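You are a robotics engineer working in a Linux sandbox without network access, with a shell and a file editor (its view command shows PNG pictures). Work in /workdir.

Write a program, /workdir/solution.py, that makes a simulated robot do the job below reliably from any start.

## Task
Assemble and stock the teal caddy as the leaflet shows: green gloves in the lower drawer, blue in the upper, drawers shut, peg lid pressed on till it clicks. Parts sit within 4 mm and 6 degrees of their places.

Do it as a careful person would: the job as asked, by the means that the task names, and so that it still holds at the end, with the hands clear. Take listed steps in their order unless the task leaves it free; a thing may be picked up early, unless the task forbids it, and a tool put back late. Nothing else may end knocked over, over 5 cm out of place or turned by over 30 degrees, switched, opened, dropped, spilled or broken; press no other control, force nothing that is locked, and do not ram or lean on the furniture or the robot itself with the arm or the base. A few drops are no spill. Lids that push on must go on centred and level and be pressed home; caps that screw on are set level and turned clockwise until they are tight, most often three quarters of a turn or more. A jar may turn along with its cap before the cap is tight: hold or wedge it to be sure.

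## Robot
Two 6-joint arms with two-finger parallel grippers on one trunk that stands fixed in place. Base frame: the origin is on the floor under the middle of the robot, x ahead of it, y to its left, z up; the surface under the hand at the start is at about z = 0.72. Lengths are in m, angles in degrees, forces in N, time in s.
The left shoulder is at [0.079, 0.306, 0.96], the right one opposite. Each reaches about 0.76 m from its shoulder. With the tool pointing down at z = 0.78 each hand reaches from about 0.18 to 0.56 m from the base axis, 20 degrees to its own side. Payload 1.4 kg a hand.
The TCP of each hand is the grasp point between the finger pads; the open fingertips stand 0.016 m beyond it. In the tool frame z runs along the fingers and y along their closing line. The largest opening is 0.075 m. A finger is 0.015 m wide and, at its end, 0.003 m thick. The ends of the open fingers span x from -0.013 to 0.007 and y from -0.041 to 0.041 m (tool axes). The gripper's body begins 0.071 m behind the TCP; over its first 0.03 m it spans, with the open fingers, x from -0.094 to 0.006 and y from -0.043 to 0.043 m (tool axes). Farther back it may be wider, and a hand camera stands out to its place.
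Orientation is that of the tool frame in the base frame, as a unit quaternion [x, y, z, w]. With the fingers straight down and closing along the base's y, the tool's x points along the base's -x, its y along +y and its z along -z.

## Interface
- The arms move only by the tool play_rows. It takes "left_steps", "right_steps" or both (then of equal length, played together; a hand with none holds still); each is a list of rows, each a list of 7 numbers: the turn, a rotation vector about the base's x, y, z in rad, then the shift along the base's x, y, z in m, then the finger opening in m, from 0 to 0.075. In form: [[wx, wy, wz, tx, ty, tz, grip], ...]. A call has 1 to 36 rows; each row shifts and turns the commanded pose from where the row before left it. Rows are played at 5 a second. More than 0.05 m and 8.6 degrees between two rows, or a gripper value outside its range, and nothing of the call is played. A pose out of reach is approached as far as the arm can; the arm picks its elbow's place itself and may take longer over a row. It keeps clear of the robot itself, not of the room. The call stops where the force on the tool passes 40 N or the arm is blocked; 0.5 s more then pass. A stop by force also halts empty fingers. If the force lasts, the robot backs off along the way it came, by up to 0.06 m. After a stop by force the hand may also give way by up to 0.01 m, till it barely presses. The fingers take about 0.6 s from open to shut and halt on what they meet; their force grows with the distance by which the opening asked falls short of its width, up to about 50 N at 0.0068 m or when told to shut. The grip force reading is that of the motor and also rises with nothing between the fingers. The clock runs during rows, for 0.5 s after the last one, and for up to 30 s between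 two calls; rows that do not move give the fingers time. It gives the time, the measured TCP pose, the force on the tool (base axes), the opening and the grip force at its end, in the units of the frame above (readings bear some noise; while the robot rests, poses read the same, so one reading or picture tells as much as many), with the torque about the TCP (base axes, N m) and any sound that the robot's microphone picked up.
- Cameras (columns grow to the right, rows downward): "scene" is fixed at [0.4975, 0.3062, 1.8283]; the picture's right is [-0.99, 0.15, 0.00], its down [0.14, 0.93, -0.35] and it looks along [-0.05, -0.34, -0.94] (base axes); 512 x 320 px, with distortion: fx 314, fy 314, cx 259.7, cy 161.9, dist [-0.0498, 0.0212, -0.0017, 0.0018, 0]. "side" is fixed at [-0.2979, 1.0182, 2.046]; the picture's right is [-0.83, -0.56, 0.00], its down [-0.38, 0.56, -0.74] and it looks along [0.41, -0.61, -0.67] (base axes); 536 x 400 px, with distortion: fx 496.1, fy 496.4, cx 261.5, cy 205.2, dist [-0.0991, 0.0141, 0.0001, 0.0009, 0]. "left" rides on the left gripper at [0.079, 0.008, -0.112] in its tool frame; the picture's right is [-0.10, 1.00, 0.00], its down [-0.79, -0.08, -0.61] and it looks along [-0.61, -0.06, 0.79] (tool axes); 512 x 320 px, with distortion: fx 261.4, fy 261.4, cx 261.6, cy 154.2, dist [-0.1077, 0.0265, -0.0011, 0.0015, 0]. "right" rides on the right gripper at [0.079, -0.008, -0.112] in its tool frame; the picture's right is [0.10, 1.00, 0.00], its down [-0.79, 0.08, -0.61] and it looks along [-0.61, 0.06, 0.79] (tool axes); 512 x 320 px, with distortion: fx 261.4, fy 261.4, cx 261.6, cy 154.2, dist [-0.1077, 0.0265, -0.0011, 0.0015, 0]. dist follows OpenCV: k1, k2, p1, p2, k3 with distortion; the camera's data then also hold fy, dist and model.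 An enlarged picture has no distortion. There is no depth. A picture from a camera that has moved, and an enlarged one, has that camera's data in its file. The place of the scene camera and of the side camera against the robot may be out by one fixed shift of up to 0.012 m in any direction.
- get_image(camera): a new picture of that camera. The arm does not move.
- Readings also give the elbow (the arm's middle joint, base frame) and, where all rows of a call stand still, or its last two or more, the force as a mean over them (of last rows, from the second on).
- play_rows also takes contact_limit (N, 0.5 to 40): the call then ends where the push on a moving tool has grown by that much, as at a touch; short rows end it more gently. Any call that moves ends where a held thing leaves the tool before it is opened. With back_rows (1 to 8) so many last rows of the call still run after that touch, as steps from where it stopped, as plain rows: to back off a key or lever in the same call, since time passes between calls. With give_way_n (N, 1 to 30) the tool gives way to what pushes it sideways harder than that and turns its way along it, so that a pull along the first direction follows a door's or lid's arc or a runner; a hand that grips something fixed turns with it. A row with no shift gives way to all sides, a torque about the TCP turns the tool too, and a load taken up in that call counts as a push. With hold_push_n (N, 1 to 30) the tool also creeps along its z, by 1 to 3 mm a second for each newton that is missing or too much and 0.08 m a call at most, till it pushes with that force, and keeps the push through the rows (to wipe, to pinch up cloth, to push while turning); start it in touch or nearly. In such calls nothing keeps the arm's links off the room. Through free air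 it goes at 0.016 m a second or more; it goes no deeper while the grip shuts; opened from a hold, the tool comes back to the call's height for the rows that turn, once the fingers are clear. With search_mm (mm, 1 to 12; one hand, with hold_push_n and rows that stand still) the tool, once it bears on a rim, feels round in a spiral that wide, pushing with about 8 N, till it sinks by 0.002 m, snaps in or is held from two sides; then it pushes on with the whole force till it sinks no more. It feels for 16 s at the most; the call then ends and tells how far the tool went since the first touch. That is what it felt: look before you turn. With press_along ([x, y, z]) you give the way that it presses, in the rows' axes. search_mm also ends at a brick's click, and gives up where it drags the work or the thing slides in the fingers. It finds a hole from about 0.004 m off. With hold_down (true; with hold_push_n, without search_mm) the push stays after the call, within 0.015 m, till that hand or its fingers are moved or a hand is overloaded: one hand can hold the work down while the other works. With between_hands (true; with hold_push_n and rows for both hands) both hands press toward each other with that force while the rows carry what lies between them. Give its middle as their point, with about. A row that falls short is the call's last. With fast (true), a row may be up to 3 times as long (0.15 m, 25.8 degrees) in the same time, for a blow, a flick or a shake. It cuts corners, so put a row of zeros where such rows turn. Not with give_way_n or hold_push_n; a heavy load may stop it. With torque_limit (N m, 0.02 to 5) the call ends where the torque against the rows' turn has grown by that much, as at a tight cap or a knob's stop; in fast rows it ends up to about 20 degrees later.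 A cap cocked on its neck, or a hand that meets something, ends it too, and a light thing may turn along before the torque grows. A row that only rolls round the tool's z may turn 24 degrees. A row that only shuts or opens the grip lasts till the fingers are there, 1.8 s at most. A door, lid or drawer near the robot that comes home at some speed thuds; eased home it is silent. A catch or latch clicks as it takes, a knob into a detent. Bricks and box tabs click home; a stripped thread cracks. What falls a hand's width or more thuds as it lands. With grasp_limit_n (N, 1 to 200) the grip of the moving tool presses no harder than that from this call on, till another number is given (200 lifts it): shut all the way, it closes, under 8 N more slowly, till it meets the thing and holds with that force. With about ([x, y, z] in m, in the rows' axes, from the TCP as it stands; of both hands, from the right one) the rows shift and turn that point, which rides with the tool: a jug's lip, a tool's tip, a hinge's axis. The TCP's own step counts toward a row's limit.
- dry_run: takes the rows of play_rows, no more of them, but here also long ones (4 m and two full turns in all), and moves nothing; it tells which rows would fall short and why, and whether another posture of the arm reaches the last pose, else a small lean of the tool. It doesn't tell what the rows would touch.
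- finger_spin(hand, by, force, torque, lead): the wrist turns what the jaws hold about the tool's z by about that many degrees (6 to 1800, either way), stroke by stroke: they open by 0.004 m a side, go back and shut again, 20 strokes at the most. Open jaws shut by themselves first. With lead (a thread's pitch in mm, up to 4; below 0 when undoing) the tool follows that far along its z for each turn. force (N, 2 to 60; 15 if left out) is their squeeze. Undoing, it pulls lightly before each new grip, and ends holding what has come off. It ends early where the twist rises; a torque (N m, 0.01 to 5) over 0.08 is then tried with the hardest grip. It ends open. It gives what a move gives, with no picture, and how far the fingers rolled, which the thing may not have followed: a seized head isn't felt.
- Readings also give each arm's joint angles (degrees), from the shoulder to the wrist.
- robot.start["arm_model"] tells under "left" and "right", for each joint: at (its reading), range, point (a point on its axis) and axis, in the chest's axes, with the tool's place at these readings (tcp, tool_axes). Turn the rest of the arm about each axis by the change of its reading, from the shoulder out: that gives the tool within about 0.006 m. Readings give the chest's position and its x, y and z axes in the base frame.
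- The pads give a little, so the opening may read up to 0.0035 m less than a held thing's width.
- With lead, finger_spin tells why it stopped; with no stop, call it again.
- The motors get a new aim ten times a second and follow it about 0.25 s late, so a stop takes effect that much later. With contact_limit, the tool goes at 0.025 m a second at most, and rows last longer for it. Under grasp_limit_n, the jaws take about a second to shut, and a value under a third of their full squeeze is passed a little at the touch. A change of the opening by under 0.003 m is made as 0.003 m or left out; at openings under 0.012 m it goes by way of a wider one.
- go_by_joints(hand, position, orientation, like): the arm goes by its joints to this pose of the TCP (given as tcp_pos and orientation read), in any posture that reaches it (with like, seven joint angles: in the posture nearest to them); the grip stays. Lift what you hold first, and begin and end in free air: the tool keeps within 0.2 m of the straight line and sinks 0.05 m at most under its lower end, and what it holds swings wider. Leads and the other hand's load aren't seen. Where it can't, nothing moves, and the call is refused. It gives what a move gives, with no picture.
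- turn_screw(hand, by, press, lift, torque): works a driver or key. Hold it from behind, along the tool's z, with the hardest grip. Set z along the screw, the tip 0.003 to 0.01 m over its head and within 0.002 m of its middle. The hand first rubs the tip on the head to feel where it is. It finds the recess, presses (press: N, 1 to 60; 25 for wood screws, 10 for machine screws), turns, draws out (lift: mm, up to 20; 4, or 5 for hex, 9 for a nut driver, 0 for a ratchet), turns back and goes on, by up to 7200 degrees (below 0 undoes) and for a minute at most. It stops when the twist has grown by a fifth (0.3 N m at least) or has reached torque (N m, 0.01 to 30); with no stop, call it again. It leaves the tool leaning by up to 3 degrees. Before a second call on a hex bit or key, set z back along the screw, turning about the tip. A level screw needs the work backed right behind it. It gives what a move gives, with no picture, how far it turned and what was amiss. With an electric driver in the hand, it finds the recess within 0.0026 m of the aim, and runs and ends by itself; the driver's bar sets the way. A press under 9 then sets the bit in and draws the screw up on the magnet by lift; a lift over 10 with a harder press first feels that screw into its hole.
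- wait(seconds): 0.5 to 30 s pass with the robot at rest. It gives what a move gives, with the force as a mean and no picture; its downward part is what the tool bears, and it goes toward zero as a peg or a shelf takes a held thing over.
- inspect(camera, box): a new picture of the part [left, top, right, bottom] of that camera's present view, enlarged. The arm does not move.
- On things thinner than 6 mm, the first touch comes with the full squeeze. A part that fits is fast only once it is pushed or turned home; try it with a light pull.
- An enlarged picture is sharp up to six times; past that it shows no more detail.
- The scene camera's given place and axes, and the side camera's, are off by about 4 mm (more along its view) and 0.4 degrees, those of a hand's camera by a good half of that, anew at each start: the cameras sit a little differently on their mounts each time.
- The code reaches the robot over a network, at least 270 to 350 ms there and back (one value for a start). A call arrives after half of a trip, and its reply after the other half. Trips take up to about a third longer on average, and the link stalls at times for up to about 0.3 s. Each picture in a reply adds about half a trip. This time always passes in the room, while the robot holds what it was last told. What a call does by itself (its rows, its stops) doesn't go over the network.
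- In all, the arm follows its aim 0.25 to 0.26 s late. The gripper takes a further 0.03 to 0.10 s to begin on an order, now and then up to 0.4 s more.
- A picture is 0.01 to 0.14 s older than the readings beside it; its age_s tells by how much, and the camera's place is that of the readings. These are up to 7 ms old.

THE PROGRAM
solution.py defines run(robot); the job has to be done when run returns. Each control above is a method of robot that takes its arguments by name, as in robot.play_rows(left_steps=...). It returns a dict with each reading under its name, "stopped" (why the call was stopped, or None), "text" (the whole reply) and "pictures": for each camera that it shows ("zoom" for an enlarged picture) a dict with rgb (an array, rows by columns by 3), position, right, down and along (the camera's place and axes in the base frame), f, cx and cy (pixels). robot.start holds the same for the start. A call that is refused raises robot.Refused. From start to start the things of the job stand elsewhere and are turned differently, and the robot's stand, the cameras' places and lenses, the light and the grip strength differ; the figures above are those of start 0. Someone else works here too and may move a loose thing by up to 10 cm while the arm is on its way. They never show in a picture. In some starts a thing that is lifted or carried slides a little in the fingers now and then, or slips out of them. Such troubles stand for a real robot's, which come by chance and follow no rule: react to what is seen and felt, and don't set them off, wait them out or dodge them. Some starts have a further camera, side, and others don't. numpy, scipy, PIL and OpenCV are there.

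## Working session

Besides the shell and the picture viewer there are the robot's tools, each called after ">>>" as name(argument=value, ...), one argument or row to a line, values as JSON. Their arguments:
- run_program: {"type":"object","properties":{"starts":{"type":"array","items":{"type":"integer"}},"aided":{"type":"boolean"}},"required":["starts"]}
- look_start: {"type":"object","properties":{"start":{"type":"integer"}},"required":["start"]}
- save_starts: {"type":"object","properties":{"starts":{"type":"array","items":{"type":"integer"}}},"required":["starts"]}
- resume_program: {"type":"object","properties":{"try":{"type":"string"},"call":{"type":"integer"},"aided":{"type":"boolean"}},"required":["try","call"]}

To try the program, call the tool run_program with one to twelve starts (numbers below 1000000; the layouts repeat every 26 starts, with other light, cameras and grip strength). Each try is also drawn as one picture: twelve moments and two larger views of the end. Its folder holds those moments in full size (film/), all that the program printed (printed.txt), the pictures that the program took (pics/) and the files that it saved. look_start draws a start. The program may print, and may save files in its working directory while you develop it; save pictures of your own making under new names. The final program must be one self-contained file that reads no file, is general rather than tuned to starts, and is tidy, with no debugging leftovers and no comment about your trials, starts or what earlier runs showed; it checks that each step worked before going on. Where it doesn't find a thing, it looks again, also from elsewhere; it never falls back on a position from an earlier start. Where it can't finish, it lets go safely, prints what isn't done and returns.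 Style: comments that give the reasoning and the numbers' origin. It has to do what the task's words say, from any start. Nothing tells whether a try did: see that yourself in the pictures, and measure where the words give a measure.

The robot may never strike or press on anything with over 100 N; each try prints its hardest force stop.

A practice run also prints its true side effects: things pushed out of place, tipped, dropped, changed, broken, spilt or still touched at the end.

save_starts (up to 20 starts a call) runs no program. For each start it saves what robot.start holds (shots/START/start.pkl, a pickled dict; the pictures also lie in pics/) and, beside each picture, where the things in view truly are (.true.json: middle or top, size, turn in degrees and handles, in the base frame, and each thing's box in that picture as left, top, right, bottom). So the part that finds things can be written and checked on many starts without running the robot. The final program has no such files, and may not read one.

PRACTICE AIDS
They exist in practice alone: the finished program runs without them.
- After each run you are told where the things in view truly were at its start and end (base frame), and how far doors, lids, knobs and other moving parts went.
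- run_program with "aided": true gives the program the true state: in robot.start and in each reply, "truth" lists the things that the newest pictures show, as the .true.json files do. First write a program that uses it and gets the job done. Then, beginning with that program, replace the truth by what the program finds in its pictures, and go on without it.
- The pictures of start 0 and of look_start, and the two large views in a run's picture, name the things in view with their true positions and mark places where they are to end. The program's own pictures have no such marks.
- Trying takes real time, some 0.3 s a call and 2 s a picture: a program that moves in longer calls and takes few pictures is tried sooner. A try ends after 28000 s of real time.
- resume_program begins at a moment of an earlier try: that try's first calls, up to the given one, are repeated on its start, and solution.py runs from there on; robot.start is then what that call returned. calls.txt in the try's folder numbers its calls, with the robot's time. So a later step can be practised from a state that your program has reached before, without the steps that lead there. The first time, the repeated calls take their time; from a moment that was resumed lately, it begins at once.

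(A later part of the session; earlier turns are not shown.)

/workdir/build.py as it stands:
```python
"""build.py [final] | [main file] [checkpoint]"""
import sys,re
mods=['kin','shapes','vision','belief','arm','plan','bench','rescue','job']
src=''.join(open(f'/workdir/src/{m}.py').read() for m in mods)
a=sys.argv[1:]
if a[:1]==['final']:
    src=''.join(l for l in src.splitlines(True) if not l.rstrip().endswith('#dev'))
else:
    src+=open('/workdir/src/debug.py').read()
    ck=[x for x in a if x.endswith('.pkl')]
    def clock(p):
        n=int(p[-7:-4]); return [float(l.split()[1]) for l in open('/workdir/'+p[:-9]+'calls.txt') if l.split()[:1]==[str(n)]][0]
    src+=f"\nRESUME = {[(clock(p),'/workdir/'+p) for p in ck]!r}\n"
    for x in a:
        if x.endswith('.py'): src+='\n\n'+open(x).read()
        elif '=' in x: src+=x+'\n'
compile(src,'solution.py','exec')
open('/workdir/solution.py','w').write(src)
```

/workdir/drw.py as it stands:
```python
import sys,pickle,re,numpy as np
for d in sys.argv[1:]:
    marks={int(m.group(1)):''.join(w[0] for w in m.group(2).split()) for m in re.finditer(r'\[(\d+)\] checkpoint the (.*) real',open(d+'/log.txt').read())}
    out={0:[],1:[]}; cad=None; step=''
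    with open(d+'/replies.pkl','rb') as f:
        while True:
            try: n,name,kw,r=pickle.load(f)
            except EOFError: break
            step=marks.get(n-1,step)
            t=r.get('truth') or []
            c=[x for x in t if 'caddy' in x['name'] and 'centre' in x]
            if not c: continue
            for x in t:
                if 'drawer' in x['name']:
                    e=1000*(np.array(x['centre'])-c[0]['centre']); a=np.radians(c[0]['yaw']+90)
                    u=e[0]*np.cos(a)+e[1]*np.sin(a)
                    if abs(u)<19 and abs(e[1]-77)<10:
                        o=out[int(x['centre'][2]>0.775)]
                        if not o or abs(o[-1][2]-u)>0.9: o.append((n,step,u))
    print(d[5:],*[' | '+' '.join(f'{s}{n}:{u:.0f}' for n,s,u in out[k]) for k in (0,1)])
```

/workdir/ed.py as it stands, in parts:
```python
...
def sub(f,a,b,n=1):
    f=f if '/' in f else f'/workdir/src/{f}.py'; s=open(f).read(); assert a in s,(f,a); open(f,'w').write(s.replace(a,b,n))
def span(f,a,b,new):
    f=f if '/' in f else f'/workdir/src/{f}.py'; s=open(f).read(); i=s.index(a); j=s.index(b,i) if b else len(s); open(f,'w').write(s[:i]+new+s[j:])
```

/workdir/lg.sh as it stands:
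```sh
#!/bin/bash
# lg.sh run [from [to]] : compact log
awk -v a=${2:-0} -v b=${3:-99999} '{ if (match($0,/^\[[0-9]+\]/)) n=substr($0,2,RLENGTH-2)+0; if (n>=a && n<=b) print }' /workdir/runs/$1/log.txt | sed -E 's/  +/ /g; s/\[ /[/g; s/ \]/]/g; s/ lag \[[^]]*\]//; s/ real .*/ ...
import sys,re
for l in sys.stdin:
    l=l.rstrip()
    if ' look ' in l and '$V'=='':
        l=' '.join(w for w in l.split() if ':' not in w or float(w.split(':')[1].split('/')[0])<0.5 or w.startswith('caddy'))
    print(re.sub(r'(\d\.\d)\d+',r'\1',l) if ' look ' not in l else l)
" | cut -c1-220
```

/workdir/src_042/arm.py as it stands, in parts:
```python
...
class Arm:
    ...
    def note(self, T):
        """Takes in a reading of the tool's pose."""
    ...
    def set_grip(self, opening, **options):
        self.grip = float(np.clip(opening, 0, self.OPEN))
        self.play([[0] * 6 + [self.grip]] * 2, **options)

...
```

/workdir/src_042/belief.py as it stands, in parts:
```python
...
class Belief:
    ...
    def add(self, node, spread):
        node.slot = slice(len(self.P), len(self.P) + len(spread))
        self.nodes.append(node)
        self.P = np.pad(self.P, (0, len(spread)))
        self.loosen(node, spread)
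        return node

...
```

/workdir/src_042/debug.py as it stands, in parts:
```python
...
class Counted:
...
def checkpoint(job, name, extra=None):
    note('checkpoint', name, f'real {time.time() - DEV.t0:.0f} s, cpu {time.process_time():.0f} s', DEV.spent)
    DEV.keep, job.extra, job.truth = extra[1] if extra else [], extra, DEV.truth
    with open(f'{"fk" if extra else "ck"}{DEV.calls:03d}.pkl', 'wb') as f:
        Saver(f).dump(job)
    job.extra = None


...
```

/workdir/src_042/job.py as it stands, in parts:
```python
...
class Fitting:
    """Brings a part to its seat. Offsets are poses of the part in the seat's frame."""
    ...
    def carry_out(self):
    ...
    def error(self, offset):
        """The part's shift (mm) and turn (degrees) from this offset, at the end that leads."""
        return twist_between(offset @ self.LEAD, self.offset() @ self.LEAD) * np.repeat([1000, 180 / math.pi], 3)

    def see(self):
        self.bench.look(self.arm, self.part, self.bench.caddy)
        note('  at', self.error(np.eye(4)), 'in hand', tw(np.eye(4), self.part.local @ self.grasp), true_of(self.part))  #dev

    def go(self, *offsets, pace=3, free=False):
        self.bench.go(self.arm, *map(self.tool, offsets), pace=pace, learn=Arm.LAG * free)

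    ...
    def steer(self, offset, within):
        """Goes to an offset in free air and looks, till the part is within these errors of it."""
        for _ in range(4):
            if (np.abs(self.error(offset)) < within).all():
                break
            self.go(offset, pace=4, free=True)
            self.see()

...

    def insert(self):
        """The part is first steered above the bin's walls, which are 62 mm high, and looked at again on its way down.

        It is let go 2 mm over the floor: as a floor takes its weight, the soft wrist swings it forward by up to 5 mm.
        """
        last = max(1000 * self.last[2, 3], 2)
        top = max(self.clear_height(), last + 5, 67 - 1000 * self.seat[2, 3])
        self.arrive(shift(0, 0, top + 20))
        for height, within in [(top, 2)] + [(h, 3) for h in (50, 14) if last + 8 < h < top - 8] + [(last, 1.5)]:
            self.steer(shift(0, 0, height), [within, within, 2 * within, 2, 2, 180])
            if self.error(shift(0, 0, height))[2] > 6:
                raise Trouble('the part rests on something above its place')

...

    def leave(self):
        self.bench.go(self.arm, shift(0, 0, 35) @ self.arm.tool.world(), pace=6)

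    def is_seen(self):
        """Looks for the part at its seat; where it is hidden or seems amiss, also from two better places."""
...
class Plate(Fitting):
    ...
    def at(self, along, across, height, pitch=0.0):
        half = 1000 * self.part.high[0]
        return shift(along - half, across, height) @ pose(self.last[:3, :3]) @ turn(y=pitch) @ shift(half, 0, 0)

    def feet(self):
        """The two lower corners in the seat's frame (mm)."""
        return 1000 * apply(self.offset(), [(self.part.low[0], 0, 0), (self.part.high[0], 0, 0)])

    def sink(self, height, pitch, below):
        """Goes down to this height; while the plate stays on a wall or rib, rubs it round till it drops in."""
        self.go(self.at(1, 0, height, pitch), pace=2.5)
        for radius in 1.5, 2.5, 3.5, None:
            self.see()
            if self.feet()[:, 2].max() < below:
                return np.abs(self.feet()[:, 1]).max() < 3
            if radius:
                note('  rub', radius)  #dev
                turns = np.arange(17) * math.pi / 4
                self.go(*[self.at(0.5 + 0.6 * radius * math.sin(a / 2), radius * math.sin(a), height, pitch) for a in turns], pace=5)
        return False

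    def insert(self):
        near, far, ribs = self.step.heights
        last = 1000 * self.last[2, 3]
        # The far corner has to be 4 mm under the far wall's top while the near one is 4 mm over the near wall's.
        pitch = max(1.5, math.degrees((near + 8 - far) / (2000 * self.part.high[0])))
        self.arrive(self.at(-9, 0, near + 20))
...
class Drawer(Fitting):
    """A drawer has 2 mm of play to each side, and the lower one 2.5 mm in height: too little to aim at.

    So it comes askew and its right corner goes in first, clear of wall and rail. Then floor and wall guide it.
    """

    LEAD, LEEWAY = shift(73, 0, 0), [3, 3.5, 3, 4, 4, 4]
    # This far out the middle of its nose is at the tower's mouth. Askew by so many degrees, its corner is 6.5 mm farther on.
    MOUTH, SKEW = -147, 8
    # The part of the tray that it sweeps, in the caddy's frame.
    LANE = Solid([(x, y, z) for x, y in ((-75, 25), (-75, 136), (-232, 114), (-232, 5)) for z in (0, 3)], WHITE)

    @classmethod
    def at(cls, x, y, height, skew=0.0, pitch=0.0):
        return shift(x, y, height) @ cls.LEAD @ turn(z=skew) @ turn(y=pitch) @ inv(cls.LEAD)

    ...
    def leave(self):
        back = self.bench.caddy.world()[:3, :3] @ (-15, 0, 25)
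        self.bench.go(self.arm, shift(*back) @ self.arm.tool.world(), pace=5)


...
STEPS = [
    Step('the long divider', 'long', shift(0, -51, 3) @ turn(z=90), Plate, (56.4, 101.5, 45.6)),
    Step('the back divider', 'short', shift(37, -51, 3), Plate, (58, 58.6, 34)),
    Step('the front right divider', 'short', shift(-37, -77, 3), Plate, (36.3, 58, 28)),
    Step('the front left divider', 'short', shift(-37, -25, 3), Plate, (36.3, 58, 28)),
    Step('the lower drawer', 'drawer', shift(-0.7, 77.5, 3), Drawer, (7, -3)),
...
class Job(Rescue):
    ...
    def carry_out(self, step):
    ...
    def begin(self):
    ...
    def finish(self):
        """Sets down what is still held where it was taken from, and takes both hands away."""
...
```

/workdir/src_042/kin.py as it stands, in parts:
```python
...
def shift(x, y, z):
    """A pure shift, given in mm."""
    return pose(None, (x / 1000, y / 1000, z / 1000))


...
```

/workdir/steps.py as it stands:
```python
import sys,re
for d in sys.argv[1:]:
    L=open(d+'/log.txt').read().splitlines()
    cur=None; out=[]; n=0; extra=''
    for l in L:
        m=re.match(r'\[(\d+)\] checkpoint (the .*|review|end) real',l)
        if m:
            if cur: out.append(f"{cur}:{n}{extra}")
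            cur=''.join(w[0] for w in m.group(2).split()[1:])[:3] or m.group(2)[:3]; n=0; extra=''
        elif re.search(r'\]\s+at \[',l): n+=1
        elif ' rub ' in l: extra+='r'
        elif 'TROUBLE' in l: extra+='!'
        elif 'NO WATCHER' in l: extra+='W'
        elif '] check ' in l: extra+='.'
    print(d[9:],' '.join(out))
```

```bash
cd /workdir
cat > /tmp/e3.py <<'EOF'
from ed import *
span('job', '''        self.go(self.at(1, 0, height, pitch), pace=2.5)
''', '''    def insert(self):
        near, far, ribs''', '''        self.go(self.at(1, 0, height, pitch), pace=2.5)
        aside, turns = 0, np.arange(17) * math.pi / 4
        for radius in 1.5, 2.5, 3.5, None:
            self.see()
            along, across, _ = self.feet().mean(0)
            if self.feet()[:, 2].max() < below or abs(along) > 8:
                return abs(along) < 8 and np.abs(self.feet()[:, 1]).max() < 3
            if radius:
                # As a rib takes its load the soft wrist carries the plate aside, so the rubbing is centred the other way.
                aside = np.clip(aside - 0.8 * across, -7, 7)
                note('  rub', radius, aside)  #dev
                self.go(*[self.at(0.5 + 0.6 * radius * math.sin(a / 2), aside + radius * math.sin(a), height, pitch)
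                          for a in turns], pace=5)
        return False

''')
sub('job', '''shift(73, 0, 0), [3, 3.5, 3, 4, 4, 4]''', '''shift(73, 0, 0), [1.8, 3.5, 3.5, 4, 4, 4]''')
sub('job', '''    def leave(self):
        back =''', '''    def leave(self):
        """The arm springs aside as it lets go; a finger that brushed the handle would draw the drawer out again."""
        self.arm.set_grip(0.032)
        back =''')
EOF
cat ed.py; python3 /tmp/e3.py; sed -n '/def sink/,/def withdraw/p' src/job.py
```

```text
"""Helpers for editing the sources: from ed import *"""
def sub(f,a,b,n=1):
    f=f if '/' in f else f'/workdir/src/{f}.py'; s=open(f).read(); assert a in s,(f,a); open(f,'w').write(s.replace(a,b,n))
def span(f,a,b,new):
    f=f if '/' in f else f'/workdir/src/{f}.py'; s=open(f).read(); i=s.index(a); j=s.index(b,i) if b else len(s); open(f,'w').write(s[:i]+new+s[j:])
    def sink(self, height, pitch, below):
        """Goes down to this height; while the plate stays on a wall or rib, rubs it round till it drops in."""
        self.go(self.at(1, 0, height, pitch), pace=2.5)
        aside, turns = 0, np.arange(17) * math.pi / 4
        for radius in 1.5, 2.5, 3.5, None:
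            self.see()
            along, across, _ = self.feet().mean(0)
            if self.feet()[:, 2].max() < below or abs(along) > 8:
                return abs(along) < 8 and np.abs(self.feet()[:, 1]).max() < 3
            if radius:
                # As a rib takes its load the soft wrist carries the plate aside, so the rubbing is centred the other way.
                aside = np.clip(aside - 0.8 * across, -7, 7)
                note('  rub', radius, aside)  #dev
                self.go(*[self.at(0.5 + 0.6 * radius * math.sin(a / 2), aside + radius * math.sin(a), height, pitch)
                          for a in turns], pace=5)
        return False

    def insert(self):
        near, far, ribs = self.step.heights
        last = 1000 * self.last[2, 3]
        # The far corner has to be 4 mm under the far wall's top while the near one is 4 mm over the near wall's.
        pitch = max(1.5, math.degrees((near + 8 - far) / (2000 * self.part.high[0])))
        self.arrive(self.at(-9, 0, near + 20))
        for _ in range(3):
            self.steer(self.at(-5, 0, near + 4, pitch), [2.5, 1, 2.5, 1, 1, 0.8])
            # At full stretch friction may leave the arm so high that the far corner would ride over its wall.
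            if self.feet()[1, 2] > far - 2:
                self.go(self.at(-7, 0, near + 1, pitch), pace=2)
            self.go(self.at(1.5, 0, near + 3, pitch), self.at(1.5, 0, near - 2, min(pitch, 3)), pace=2)
            if self.sink(ribs - 8, 0.5, ribs - 4) and self.sink(last - 2.5, 0, last + 3.5):
                return
            self.go(self.at(0, 0, near + 6), pace=4)
        raise Trouble('the divider does not go into its slots')

    def withdraw(self):
```

```bash
cd /workdir && cat > t/bad.py <<'EOF'
def run(robot):
    robot = Counted(robot)
    job = Job(robot)
    job.begin()
    spoilt = set()
    real_drawer, real_item = Drawer.insert, Fitting.insert

    def drawer(self):
        real_drawer(self)
        if self.step not in spoilt:
            spoilt.add(self.step)
            self.go(self.at(-5, 0, 0.6), pace=2)
            self.see()

    def item(self):
        real_item(self)
        if self.step not in spoilt and self.step.kind == 'pink':
            spoilt.add(self.step)
            self.steer(shift(0, -13, 3), [2, 2, 3, 2, 2, 180])
    Drawer.insert, Fitting.insert = drawer, item
    try:
        for k in 0, 1, 4, 6, 14:
            checkpoint(job, STEPS[k].name)
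            job.carry_out(STEPS[k])
    except Trouble as t:
        note('TROUBLE', t, out=True)
    checkpoint(job, 'end')
    job.finish()
EOF
python3 build.py t/bad.py
```

```text
(no output)
```

>>> run_program(
  starts=[192,215,266,217],
  aided=true,
)

```text
start 192: the program ran to its end; ended at 590 s after 282 calls; force stops 0; side effects: none; picture: runs/043_start192/film.png
truly, at the start (base frame, m): long divider middle [0.57, -0.21, 0.753], turned 0.0 degrees; short divider middle [0.405, -0.07, 0.747], turned -90.0 degrees; short divider middle [0.405, -0.112, 0.747], turned -90.0 degrees; short divider middle [0.405, -0.154, 0.747], turned -90.0 degrees; white drawer middle [0.565, 0.32, 0.746], turned -90.0 degrees; white drawer middle [0.565, 0.193, 0.746], turned -90.0 degrees; green glove bundle middle [0.38, 0.325, 0.734], turned -90.0 degrees; blue glove bundle middle [0.38, 0.23, 0.734], turned -90.0 degrees; plaster tape roll middle [0.355, 0.15, 0.736], turned -90.0 degrees; pink lotion bottle middle [0.43, -0.335, 0.78], turned -90.0 degrees; red dressing carton middle [0.43, -0.255, 0.764], turned -90.0 degrees; brown antiseptic bottle middle [0.345, -0.205, 0.763], turned -90.0 degrees; yellow cotton bud tub middle [0.345, -0.27, 0.764], turned -90.0 degrees; purple gauze roll middle [0.345, -0.34, 0.761], turned -90.0 degrees; peg lid middle [0.575, -0.31, 0.746], turned -90.0 degrees; grey parts tray middle [0.48, -0.005, 0.729], turned -90.0 degrees
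truly, at the end (base frame, m): long divider middle [0.582, -0.082, 0.757], turned 90.0 degrees; short divider middle [0.405, -0.07, 0.747], turned -90.0 degrees; short divider middle [0.619, -0.083, 0.751], turned -90.0 degrees; short divider middle [0.405, -0.154, 0.747], turned -90.0 degrees; white drawer middle [0.57, 0.047, 0.8], turned -90.0 degrees; white drawer middle [0.569, 0.047, 0.75], turned -90.0 degrees; green glove bundle middle [0.38, 0.325, 0.734], turned -90.0 degrees; blue glove bundle middle [0.38, 0.23, 0.734], turned -90.0 degrees; plaster tape roll middle [0.355, 0.15, 0.736], turned -90.0 degrees; pink lotion bottle middle [0.619, -0.057, 0.784], turned -98.0 degrees; red dressing carton middle [0.43, -0.255, 0.764], turned -90.0 degrees; brown antiseptic bottle middle [0.345, -0.205, 0.763], turned -90.0 degrees; yellow cotton bud tub middle [0.345, -0.27, 0.764], turned -90.0 degrees; purple gauze roll middle [0.345, -0.34, 0.761], turned -90.0 degrees; peg lid middle [0.575, -0.31, 0.746], turned -90.0 degrees
Attempt 1 at the pink bottle: the right arm was stopped: stopped in row 4 (right hand): the held thing left the tool; the commanded pose is now the measured one.

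start 215: the program ran to its end; ended at 639 s after 291 calls; force stops 0; side effects: none; picture: runs/043_start215/film.png
truly, at the start (base frame, m): long divider middle [0.67, -0.21, 0.753], turned 0.0 degrees; short divider middle [0.505, -0.07, 0.747], turned -90.0 degrees; short divider middle [0.505, -0.112, 0.747], turned -90.0 degrees; short divider middle [0.505, -0.154, 0.747], turned -90.0 degrees; white drawer middle [0.665, 0.32, 0.746], turned -90.0 degrees; white drawer middle [0.665, 0.193, 0.746], turned -90.0 degrees; green glove bundle middle [0.48, 0.325, 0.734], turned -90.0 degrees; blue glove bundle middle [0.48, 0.23, 0.734], turned -90.0 degrees; plaster tape roll middle [0.455, 0.15, 0.736], turned -90.0 degrees; pink lotion bottle middle [0.53, -0.335, 0.78], turned -90.0 degrees; red dressing carton middle [0.53, -0.255, 0.764], turned -90.0 degrees; brown antiseptic bottle middle [0.445, -0.205, 0.763], turned -90.0 degrees; yellow cotton bud tub middle [0.445, -0.27, 0.764], turned -90.0 degrees; purple gauze roll middle [0.445, -0.34, 0.761], turned -90.0 degrees; peg lid middle [0.675, -0.31, 0.746], turned -90.0 degrees; grey parts tray middle [0.58, -0.005, 0.729], turned -90.0 degrees
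truly, at the end (base frame, m): long divider middle [0.634, -0.082, 0.757], turned 90.0 degrees; short divider middle [0.505, -0.07, 0.747], turned -90.0 degrees; short divider middle [0.67, -0.082, 0.751], turned -89.0 degrees; short divider middle [0.505, -0.154, 0.747], turned -90.0 degrees; white drawer middle [0.621, 0.049, 0.75], turned -90.0 degrees; white drawer middle [0.621, 0.049, 0.8], turned -90.0 degrees; green glove bundle middle [0.48, 0.325, 0.734], turned -90.0 degrees; blue glove bundle middle [0.48, 0.23, 0.734], turned -90.0 degrees; plaster tape roll middle [0.455, 0.15, 0.736], turned -90.0 degrees; pink lotion bottle middle [0.672, -0.053, 0.784], turned -90.0 degrees; red dressing carton middle [0.53, -0.255, 0.764], turned -90.0 degrees; brown antiseptic bottle middle [0.445, -0.205, 0.763], turned -90.0 degrees; yellow cotton bud tub middle [0.445, -0.27, 0.764], turned -90.0 degrees; purple gauze roll middle [0.445, -0.34, 0.761], turned -90.0 degrees; peg lid middle [0.675, -0.31, 0.746], turned -90.0 degrees

start 266: the program ran to its end; ended at 575 s after 269 calls; force stops 0; side effects: none; picture: runs/043_start266/film.png
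truly, at the start (base frame, m): long divider middle [0.67, -0.31, 0.753], turned 0.0 degrees; short divider middle [0.505, -0.17, 0.747], turned -90.0 degrees; short divider middle [0.505, -0.212, 0.747], turned -90.0 degrees; short divider middle [0.505, -0.254, 0.747], turned -90.0 degrees; white drawer middle [0.665, 0.22, 0.746], turned -90.0 degrees; white drawer middle [0.665, 0.093, 0.746], turned -90.0 degrees; green glove bundle middle [0.48, 0.225, 0.734], turned -90.0 degrees; blue glove bundle middle [0.48, 0.13, 0.734], turned -90.0 degrees; plaster tape roll middle [0.455, 0.05, 0.736], turned -90.0 degrees; pink lotion bottle middle [0.53, -0.435, 0.78], turned -90.0 degrees; red dressing carton middle [0.53, -0.355, 0.764], turned -90.0 degrees; brown antiseptic bottle middle [0.445, -0.305, 0.763], turned -90.0 degrees; yellow cotton bud tub middle [0.445, -0.37, 0.764], turned -90.0 degrees; purple gauze roll middle [0.445, -0.44, 0.761], turned -90.0 degrees; peg lid middle [0.675, -0.41, 0.746], turned -90.0 degrees
truly, at the end (base frame, m): long divider middle [0.636, -0.151, 0.757], turned 90.0 degrees; short divider middle [0.674, -0.152, 0.751], turned -90.0 degrees; short divider middle [0.505, -0.212, 0.747], turned -90.0 degrees; short divider middle [0.505, -0.254, 0.747], turned -90.0 degrees; white drawer middle [0.624, -0.022, 0.8], turned -90.0 degrees; white drawer middle [0.624, -0.022, 0.75], turned -91.0 degrees; green glove bundle middle [0.48, 0.225, 0.734], turned -90.0 degrees; blue glove bundle middle [0.48, 0.13, 0.734], turned -90.0 degrees; plaster tape roll middle [0.455, 0.051, 0.736], turned -89.0 degrees; pink lotion bottle middle [0.673, -0.126, 0.784], turned -91.0 degrees; red dressing carton middle [0.53,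 -0.355, 0.764], turned -90.0 degrees; brown antiseptic bottle middle [0.445, -0.305, 0.763], turned -90.0 degrees; yellow cotton bud tub middle [0.445, -0.37, 0.764], turned -90.0 degrees; purple gauze roll middle [0.445, -0.44, 0.761], turned -90.0 degrees; peg lid middle [0.675, -0.41, 0.746], turned -90.0 degrees

start 217: the program ran to its end; ended at 561 s after 272 calls; force stops 0; side effects: none; picture: runs/043_start217/film.png
truly, at the start (base frame, m): long divider middle [0.62, -0.21, 0.753], turned 0.0 degrees; short divider middle [0.455, -0.07, 0.747], turned -90.0 degrees; short divider middle [0.455, -0.112, 0.747], turned -90.0 degrees; short divider middle [0.455, -0.154, 0.747], turned -90.0 degrees; white drawer middle [0.615, 0.32, 0.746], turned -90.0 degrees; white drawer middle [0.615, 0.193, 0.746], turned -90.0 degrees; green glove bundle middle [0.43, 0.325, 0.734], turned -90.0 degrees; blue glove bundle middle [0.43, 0.23, 0.734], turned -90.0 degrees; plaster tape roll middle [0.405, 0.15, 0.736], turned -90.0 degrees; pink lotion bottle middle [0.48, -0.335, 0.78], turned -90.0 degrees; red dressing carton middle [0.48, -0.255, 0.764], turned -90.0 degrees; brown antiseptic bottle middle [0.395, -0.205, 0.763], turned -90.0 degrees; yellow cotton bud tub middle [0.395, -0.27, 0.764], turned -90.0 degrees; purple gauze roll middle [0.395, -0.34, 0.761], turned -90.0 degrees; peg lid middle [0.625, -0.31, 0.746], turned -90.0 degrees; grey parts tray middle [0.53, -0.005, 0.729], turned -90.0 degrees
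truly, at the end (base frame, m): long divider middle [0.594, -0.072, 0.757], turned 90.0 degrees; short divider middle [0.455, -0.07, 0.747], turned -90.0 degrees; short divider middle [0.632, -0.073, 0.751], turned -90.0 degrees; short divider middle [0.455, -0.154, 0.747], turned -90.0 degrees; white drawer middle [0.582, 0.058, 0.8], turned -90.0 degrees; white drawer middle [0.582, 0.057, 0.75], turned -90.0 degrees; green glove bundle middle [0.43, 0.325, 0.734], turned -90.0 degrees; blue glove bundle middle [0.43, 0.23, 0.734], turned -90.0 degrees; plaster tape roll middle [0.405, 0.15, 0.736], turned -90.0 degrees; pink lotion bottle middle [0.631, -0.047, 0.784], turned -91.0 degrees; red dressing carton middle [0.48, -0.255, 0.764], turned -90.0 degrees; brown antiseptic bottle middle [0.395, -0.205, 0.763], turned -90.0 degrees; yellow cotton bud tub middle [0.395, -0.27, 0.764], turned -90.0 degrees; purple gauze roll middle [0.395, -0.34, 0.761], turned -90.0 degrees; peg lid middle [0.625, -0.31, 0.746], turned -90.0 degrees
```

```bash
cd /workdir; python3 steps.py runs/043_start*; python3 drw.py runs/043_start*; for r in 192 215 266 217; do echo == $r; ./lg.sh 043_start$r | grep -B3 -E "\] check the (pink|upper|lower)" | grep -E " at \[|check |reconsider|look" | cut -c1-170; done; for r in 192 215 266; do ./lg.sh 043_start$r | awk '/checkpoint the long divider/,/checkpoint the lower/' | grep -E " at \[|rub|plan" | cut -c1-60; done
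```

```text
start192 ld:9rr. bd:5. ld:8.. ud:9. pb:11!..
start215 ld:7. bd:7. ld:9. ud:10. pb:11..
start217 ld:6. bd:12. ld:8. ud:8. pb:11..
start266 ld:6. bd:7. ld:8. ud:10.. pb:10..
043_start192  | pb242:-13  | pb242:-12
043_start215  | pb251:-12  | pb251:-12
043_start217  | pb232:-13  | pb232:-13
043_start266  | pb232:-13  | pb232:-13
== 192
[151] look left caddy:0.91/451
[151] check the lower drawer [-2.0 1.1 1.6 -0.1 -0.5 -0.3] 0.8/128 off [3 5 0] tilt 0
[154] look left caddy:0.90/247
[154] check the lower drawer [0.3 -0.0 0.5 -0.2 -0.6 -0.8] 0.8/64 off [6 4 -2] tilt 0
[198] look left caddy:0.89/513
[198] check the upper drawer [-1.1 1.0 2.3 0.4 -0.3 0.0] 0.9/187 off [3 4 0] tilt 0
[278] reconsider pink 0.1 0.8
[278] look right caddy:0.88/401 lid:0.44/27 short:0.39/16
[278] check the pink bottle [8.9 -13.0 1.6 -0.0 -6.0 -0.0] 0.8/121 off [7 5 0] tilt 0
[281] look right caddy:0.90/139 drawer:0.25/21
[281] check the pink bottle [0.9 -2.9 -1.8 2.7 0.5 -0.0] 0.5/46 off [6 12 -3] tilt 0
== 215
[196] look left caddy:0.92/406
[196] check the lower drawer [-1.5 1.1 0.6 0.1 -0.0 -0.2] 0.8/144 off [5 -2 0] tilt 0
[240] look left caddy:0.95/527
[240] check the upper drawer [-1.5 1.4 1.5 0.2 -0.0 -0.1] 0.8/181 off [5 -1 1] tilt 0
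[287] reconsider pink 0.2 0.6
[287] look right caddy:0.87/435 short:0.44/11
[287] check the pink bottle [6.9 -10.0 0.7 0.4 -4.1 -0.0] 0.6/109 off [6 -1 0] tilt 0
[290] reconsider pink 0.2 0.8
[290] look right caddy:0.88/144 drawer:0.44/19 short:0.38/9
[290] check the pink bottle [4.6 -6.5 2.7 3.2 -2.2 -0.0] 0.8/38 off [6 -1 2] tilt 0
== 266
[177] look left caddy:0.93/476
[177] check the lower drawer [-1.5 0.5 0.8 0.2 -0.1 -0.4] 0.8/141 off [-2 -6 0] tilt 0
[219] look left caddy:0.95/618
[219] check the upper drawer [-2.2 1.4 1.5 0.1 -0.1 -0.1] 0.8/196 off [-3 -5 0] tilt 0
[222] look left caddy:0.90/180
[222] check the upper drawer [0.3 0.4 1. -0.2 -0.5 -0.5] 0.8/83 off [0 -5 -1] tilt 0
[265] reconsider pink 0.1 0.7
[265] look right caddy:0.89/390 lid:0.44/31 short:0.42/11
[265] check the pink bottle [3.4 -9.9 1.3 2.4 -3.9 0.1] 0.7/117 off [-4 -5 0] tilt 0
[268] look right caddy:0.89/138
[268] check the pink bottle [0.6 -3.4 -1.7 3.1 0.4 -0.0] 0.5/49 off [-3 1 -3] tilt 0
== 217
[186] look left caddy:0.90/416
[186] check the lower drawer [-1.2 0.0 1.6 0.0 -0.3 -0.7] 0.7/122 off [-8 -8 0] tilt 0
[221] look left caddy:0.91/587
[221] check the upper drawer [-1.5 0.9 2.1 0.3 -0.2 -0.4] 0.8/195 off [-8 -9 1] tilt 0
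[268] reconsider pink 0.1 0.7
[268] look right caddy:0.89/383 short:0.39/15
[268] check the pink bottle [5.8 -11.2 1.7 1.6 -5.0 -0.0] 0.7/128 off [-8 -8 1] tilt 0
[271] look right caddy:0.88/140 green:0.43/29 drawer:0.24/17 short:0.47/11
[271] check the pink bottle [1.1 -3.4 -1.9 2.6 0.4 -0.0] 0.5/48 off [-8 -1 -3] tilt 0
[26] plan the long divider right 0.0 turn 0.0 last 0.0 at [-
[38] at [-10.4 1.3 74.8 -0.7 0.7 -0.0] in hand [2.6 0.0 1.0 
[41] at [-4.6 -2.0 56.0 -0.0 1.3 -0.1] in hand [3.0 0.0 0.4 
[44] at [-4.6 0.2 54.7 0.7 1.5 0.0] in hand [3.0 0.0 0.5 0.2
[47] at [-3.7 0.1 55.3 0.1 1.6 -0.0] in hand [2.9 0.0 0.7 0.
[50] at [-2.5 -0.5 60.1 0.2 1.4 0.2] in hand [2.5 0.1 1.5 0.
[54] at [0.6 -5.6 46.8 -0.9 -0.2 -0.1] in hand [2.9 0.1 0.7 
[54] rub 1.5 4.5
[57] at [0.5 -4.4 46.7 -1.5 -0.1 -0.0] in hand [3.1 0.1 0.5 
[57] rub 2.5 7.0
[60] at [0.1 0.1 39.0 -1.0 0.6 -0.1] in hand [2.8 0.1 0.8 0.
[63] at [0.7 -0.6 1.1 0.0 0.1 0.1] in hand [2.7 0.2 1.5 0.2 
[67] plan the back divider right 0.0 turn 0.0 last 0.0 at [5
[79] at [-9.8 2.6 79.8 -0.1 0.2 0.3] in hand [0.1 0.0 0.4 -0
[82] at [-7.3 -0.8 61.1 -0.2 6.0 -0.2] in hand [0.4 0. 0.3 0
[85] at [-4.7 0.7 58.7 0.1 6.2 -0.1] in hand [0.3 0. 0.4 0. 
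[89] at [-0.1 -0.7 23.2 0.0 1.2 0.2] in hand [0.2 0. 0.2 -0.
[92] at [0.6 -0.2 0.8 -0.0 0.2 0.1] in hand [0.1 0.0 0.2 -0.
[47] plan the long divider right 0.0 turn 0.0 last 0.0 at [-
[60] at [-9.7 -0.6 75.6 -0.4 0.5 -0.2] in hand [-0.4 0.0 -1.
[63] at [-5.6 -2.9 57.0 0.0 1.7 0.0] in hand [-0.4 0.0 -1.9 
[66] at [-4.9 -2.4 55.3 -0.3 1.5 -0.0] in hand [-0.4 0.1 -1.
[69] at [-4.4 -2.0 59.2 -0.1 1.6 -0.0] in hand [-0.5 0.1 -0.
[72] at [-4.4 -1.8 59.8 -0.0 1.5 -0.0] in hand [-0.6 0.1 -0.
[76] at [0.0 0.1 33.8 -0.0 0.4 0.0] in hand [-0.2 0.1 -1.1 0
[79] at [1.0 -0.5 1.2 0.0 -0.3 0.1] in hand [-0.3 0.1 -1.1 0
[101] plan the back divider right 0.0 turn 0.0 last 0.0 at [
[115] at [-11.6 2.2 75.2 0.1 1.3 -0.1] in hand [-0.4 0.0 -0.
[118] at [-6.8 -1.0 56.4 -0.2 6.1 0.0] in hand [-0.2 0.0 -0.
[121] at [-7.2 -1.1 55.9 -0.2 6.2 0.0] in hand [-0.1 0.0 -0.
[124] at [-7.3 -1.3 58.2 0. 6.0 0.1] in hand [-0.0 0.0 -0.2 
[127] at [-5.4 -0.4 59.4 0.1 5.8 -0.0] in hand [-0.4 0.0 -0.
[131] at [0.5 -0.2 29.2 0.3 0.3 -0.3] in hand [-0.3 0.0 0.0 
[134] at [0.8 0.0 0.5 0.1 -1.1 0.0] in hand [0.2 0.0 -0.3 -0
[47] plan the long divider right 0.0 turn 0.0 last 0.0 at [-
[59] at [-10.2 5.4 70.9 0.5 0.2 -0.0] in hand [0.2 -0.0 0.3 
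[62] at [-5.0 -1.8 63.8 -0.6 1.6 -0.1] in hand [0.2 0.0 0.5 
[65] at [-4.2 4.0 58.8 0.3 1.5 0.2] in hand [0.0 0.0 1.8 -0.
[68] at [-3.9 0.0 60.4 0.1 1.2 -0.0] in hand [0.0 0.0 1.7 -0
[72] at [0.2 0.5 34.7 0.0 0.9 0.0] in hand [0.4 0.1 1.7 -0.0
[75] at [0.8 -0.1 1.6 -0.4 0.2 0.0] in hand [-0.3 0.1 1.6 -0
[100] plan the back divider right 0.0 turn 0.0 last 0.0 at [
[112] at [-10.0 0.6 80.4 0.1 0.4 0.1] in hand [-1.2 0. -0.0 
[115] at [-8.0 -0.4 59.2 0.0 5.7 0.3] in hand [-0.8 -0. -0.3
[118] at [-8.8 -1.3 56.0 0.0 6.3 0.0] in hand [-0.5 -0.0 -0.
[121] at [-8.8 -1.2 56.0 -0. 6.4 0.0] in hand [-0.3 -0.0 -1.
[124] at [-8.8 -1.2 56.1 -0.0 6.4 0.0] in hand [-0.6 -0.0 -0
[128] at [-1.4 -0.9 13.3 -0.5 1.9 0.1] in hand [-0.4 -0.0 -0
[131] at [0.1 -0.1 0.5 -0.6 0.8 -0.2] in hand [-0.6 -0.0 -0.
```

```bash
cd /workdir && wc -l src/*.py && grep -n "def \|^class " src/job.py
```

```text
   250 src/arm.py
   271 src/belief.py
   409 src/bench.py
   145 src/debug.py
   570 src/job.py
   162 src/kin.py
   146 src/plan.py
   287 src/rescue.py
   166 src/shapes.py
   222 src/vision.py
  2628 total
5:class Fitting:
12:    def __init__(self, bench, step, arm, part, grasp, width, seat, offsets):
17:    def ways(step):
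22:    def carry_out(self):
38:    def watch(self):
42:    def tool(self, offset):
45:    def offset(self):
48:    def error(self, offset):
52:    def see(self):
56:    def go(self, *offsets, pace=3, free=False):
59:    def arrive(self, offset):
63:    def steer(self, offset, within):
71:    def clear_height(self):
76:    def insert(self):
89:    def withdraw(self):
92:    def leave(self):
95:    def is_seen(self):
114:    def sits_right(self):
117:    def check(self):
126:class Gloves(Fitting):
132:    def ways(step):
136:    def watch(self):
140:class Plate(Fitting):
146:    def ways(step):
153:    def at(self, along, across, height, pitch=0.0):
157:    def feet(self):
161:    def sink(self, height, pitch, below):
178:    def insert(self):
195:    def withdraw(self):
201:class Drawer(Fitting):
214:    def at(cls, x, y, height, skew=0.0, pitch=0.0):
218:    def ways(cls, step):
222:    def is_in(self):
227:    def enter(self):
246:    def insert(self):
254:    def withdraw(self):
258:    def leave(self):
265:class Lid(Fitting):
267:    def ways(step):
270:    def insert(self):
288:    def check(self):
298:class Step:
299:    def __init__(self, name, kind, seat, fitting=Fitting, heights=()):
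327:class Job(Rescue):
328:    def __init__(self, robot):
333:    def mishaps(self):
337:    def unfitted(self):
340:    def courses(self, step):
345:    def parts(self, step):
350:    def plan(self, step):
361:    def finals(self, step, part):
372:    def worth_at(self, thing, place, step):
380:    def places(self, solids, yaws, spots):
392:    def is_free(relief, poses, solids, gap):
397:    def arrange(self, step):
419:    def shunt(self, thing, step):
441:    def make_room(self, step):
451:    def find_caddy(self):
458:    def recover(self):
474:    def has_landed(self, fitting):
487:    def prepare(self, step):
504:    def attempt(self, step, again):
515:    def carry_out(self, step):
530:    def begin(self):
540:    def review(self):
547:    def finish(self):
560:def run(robot):
```

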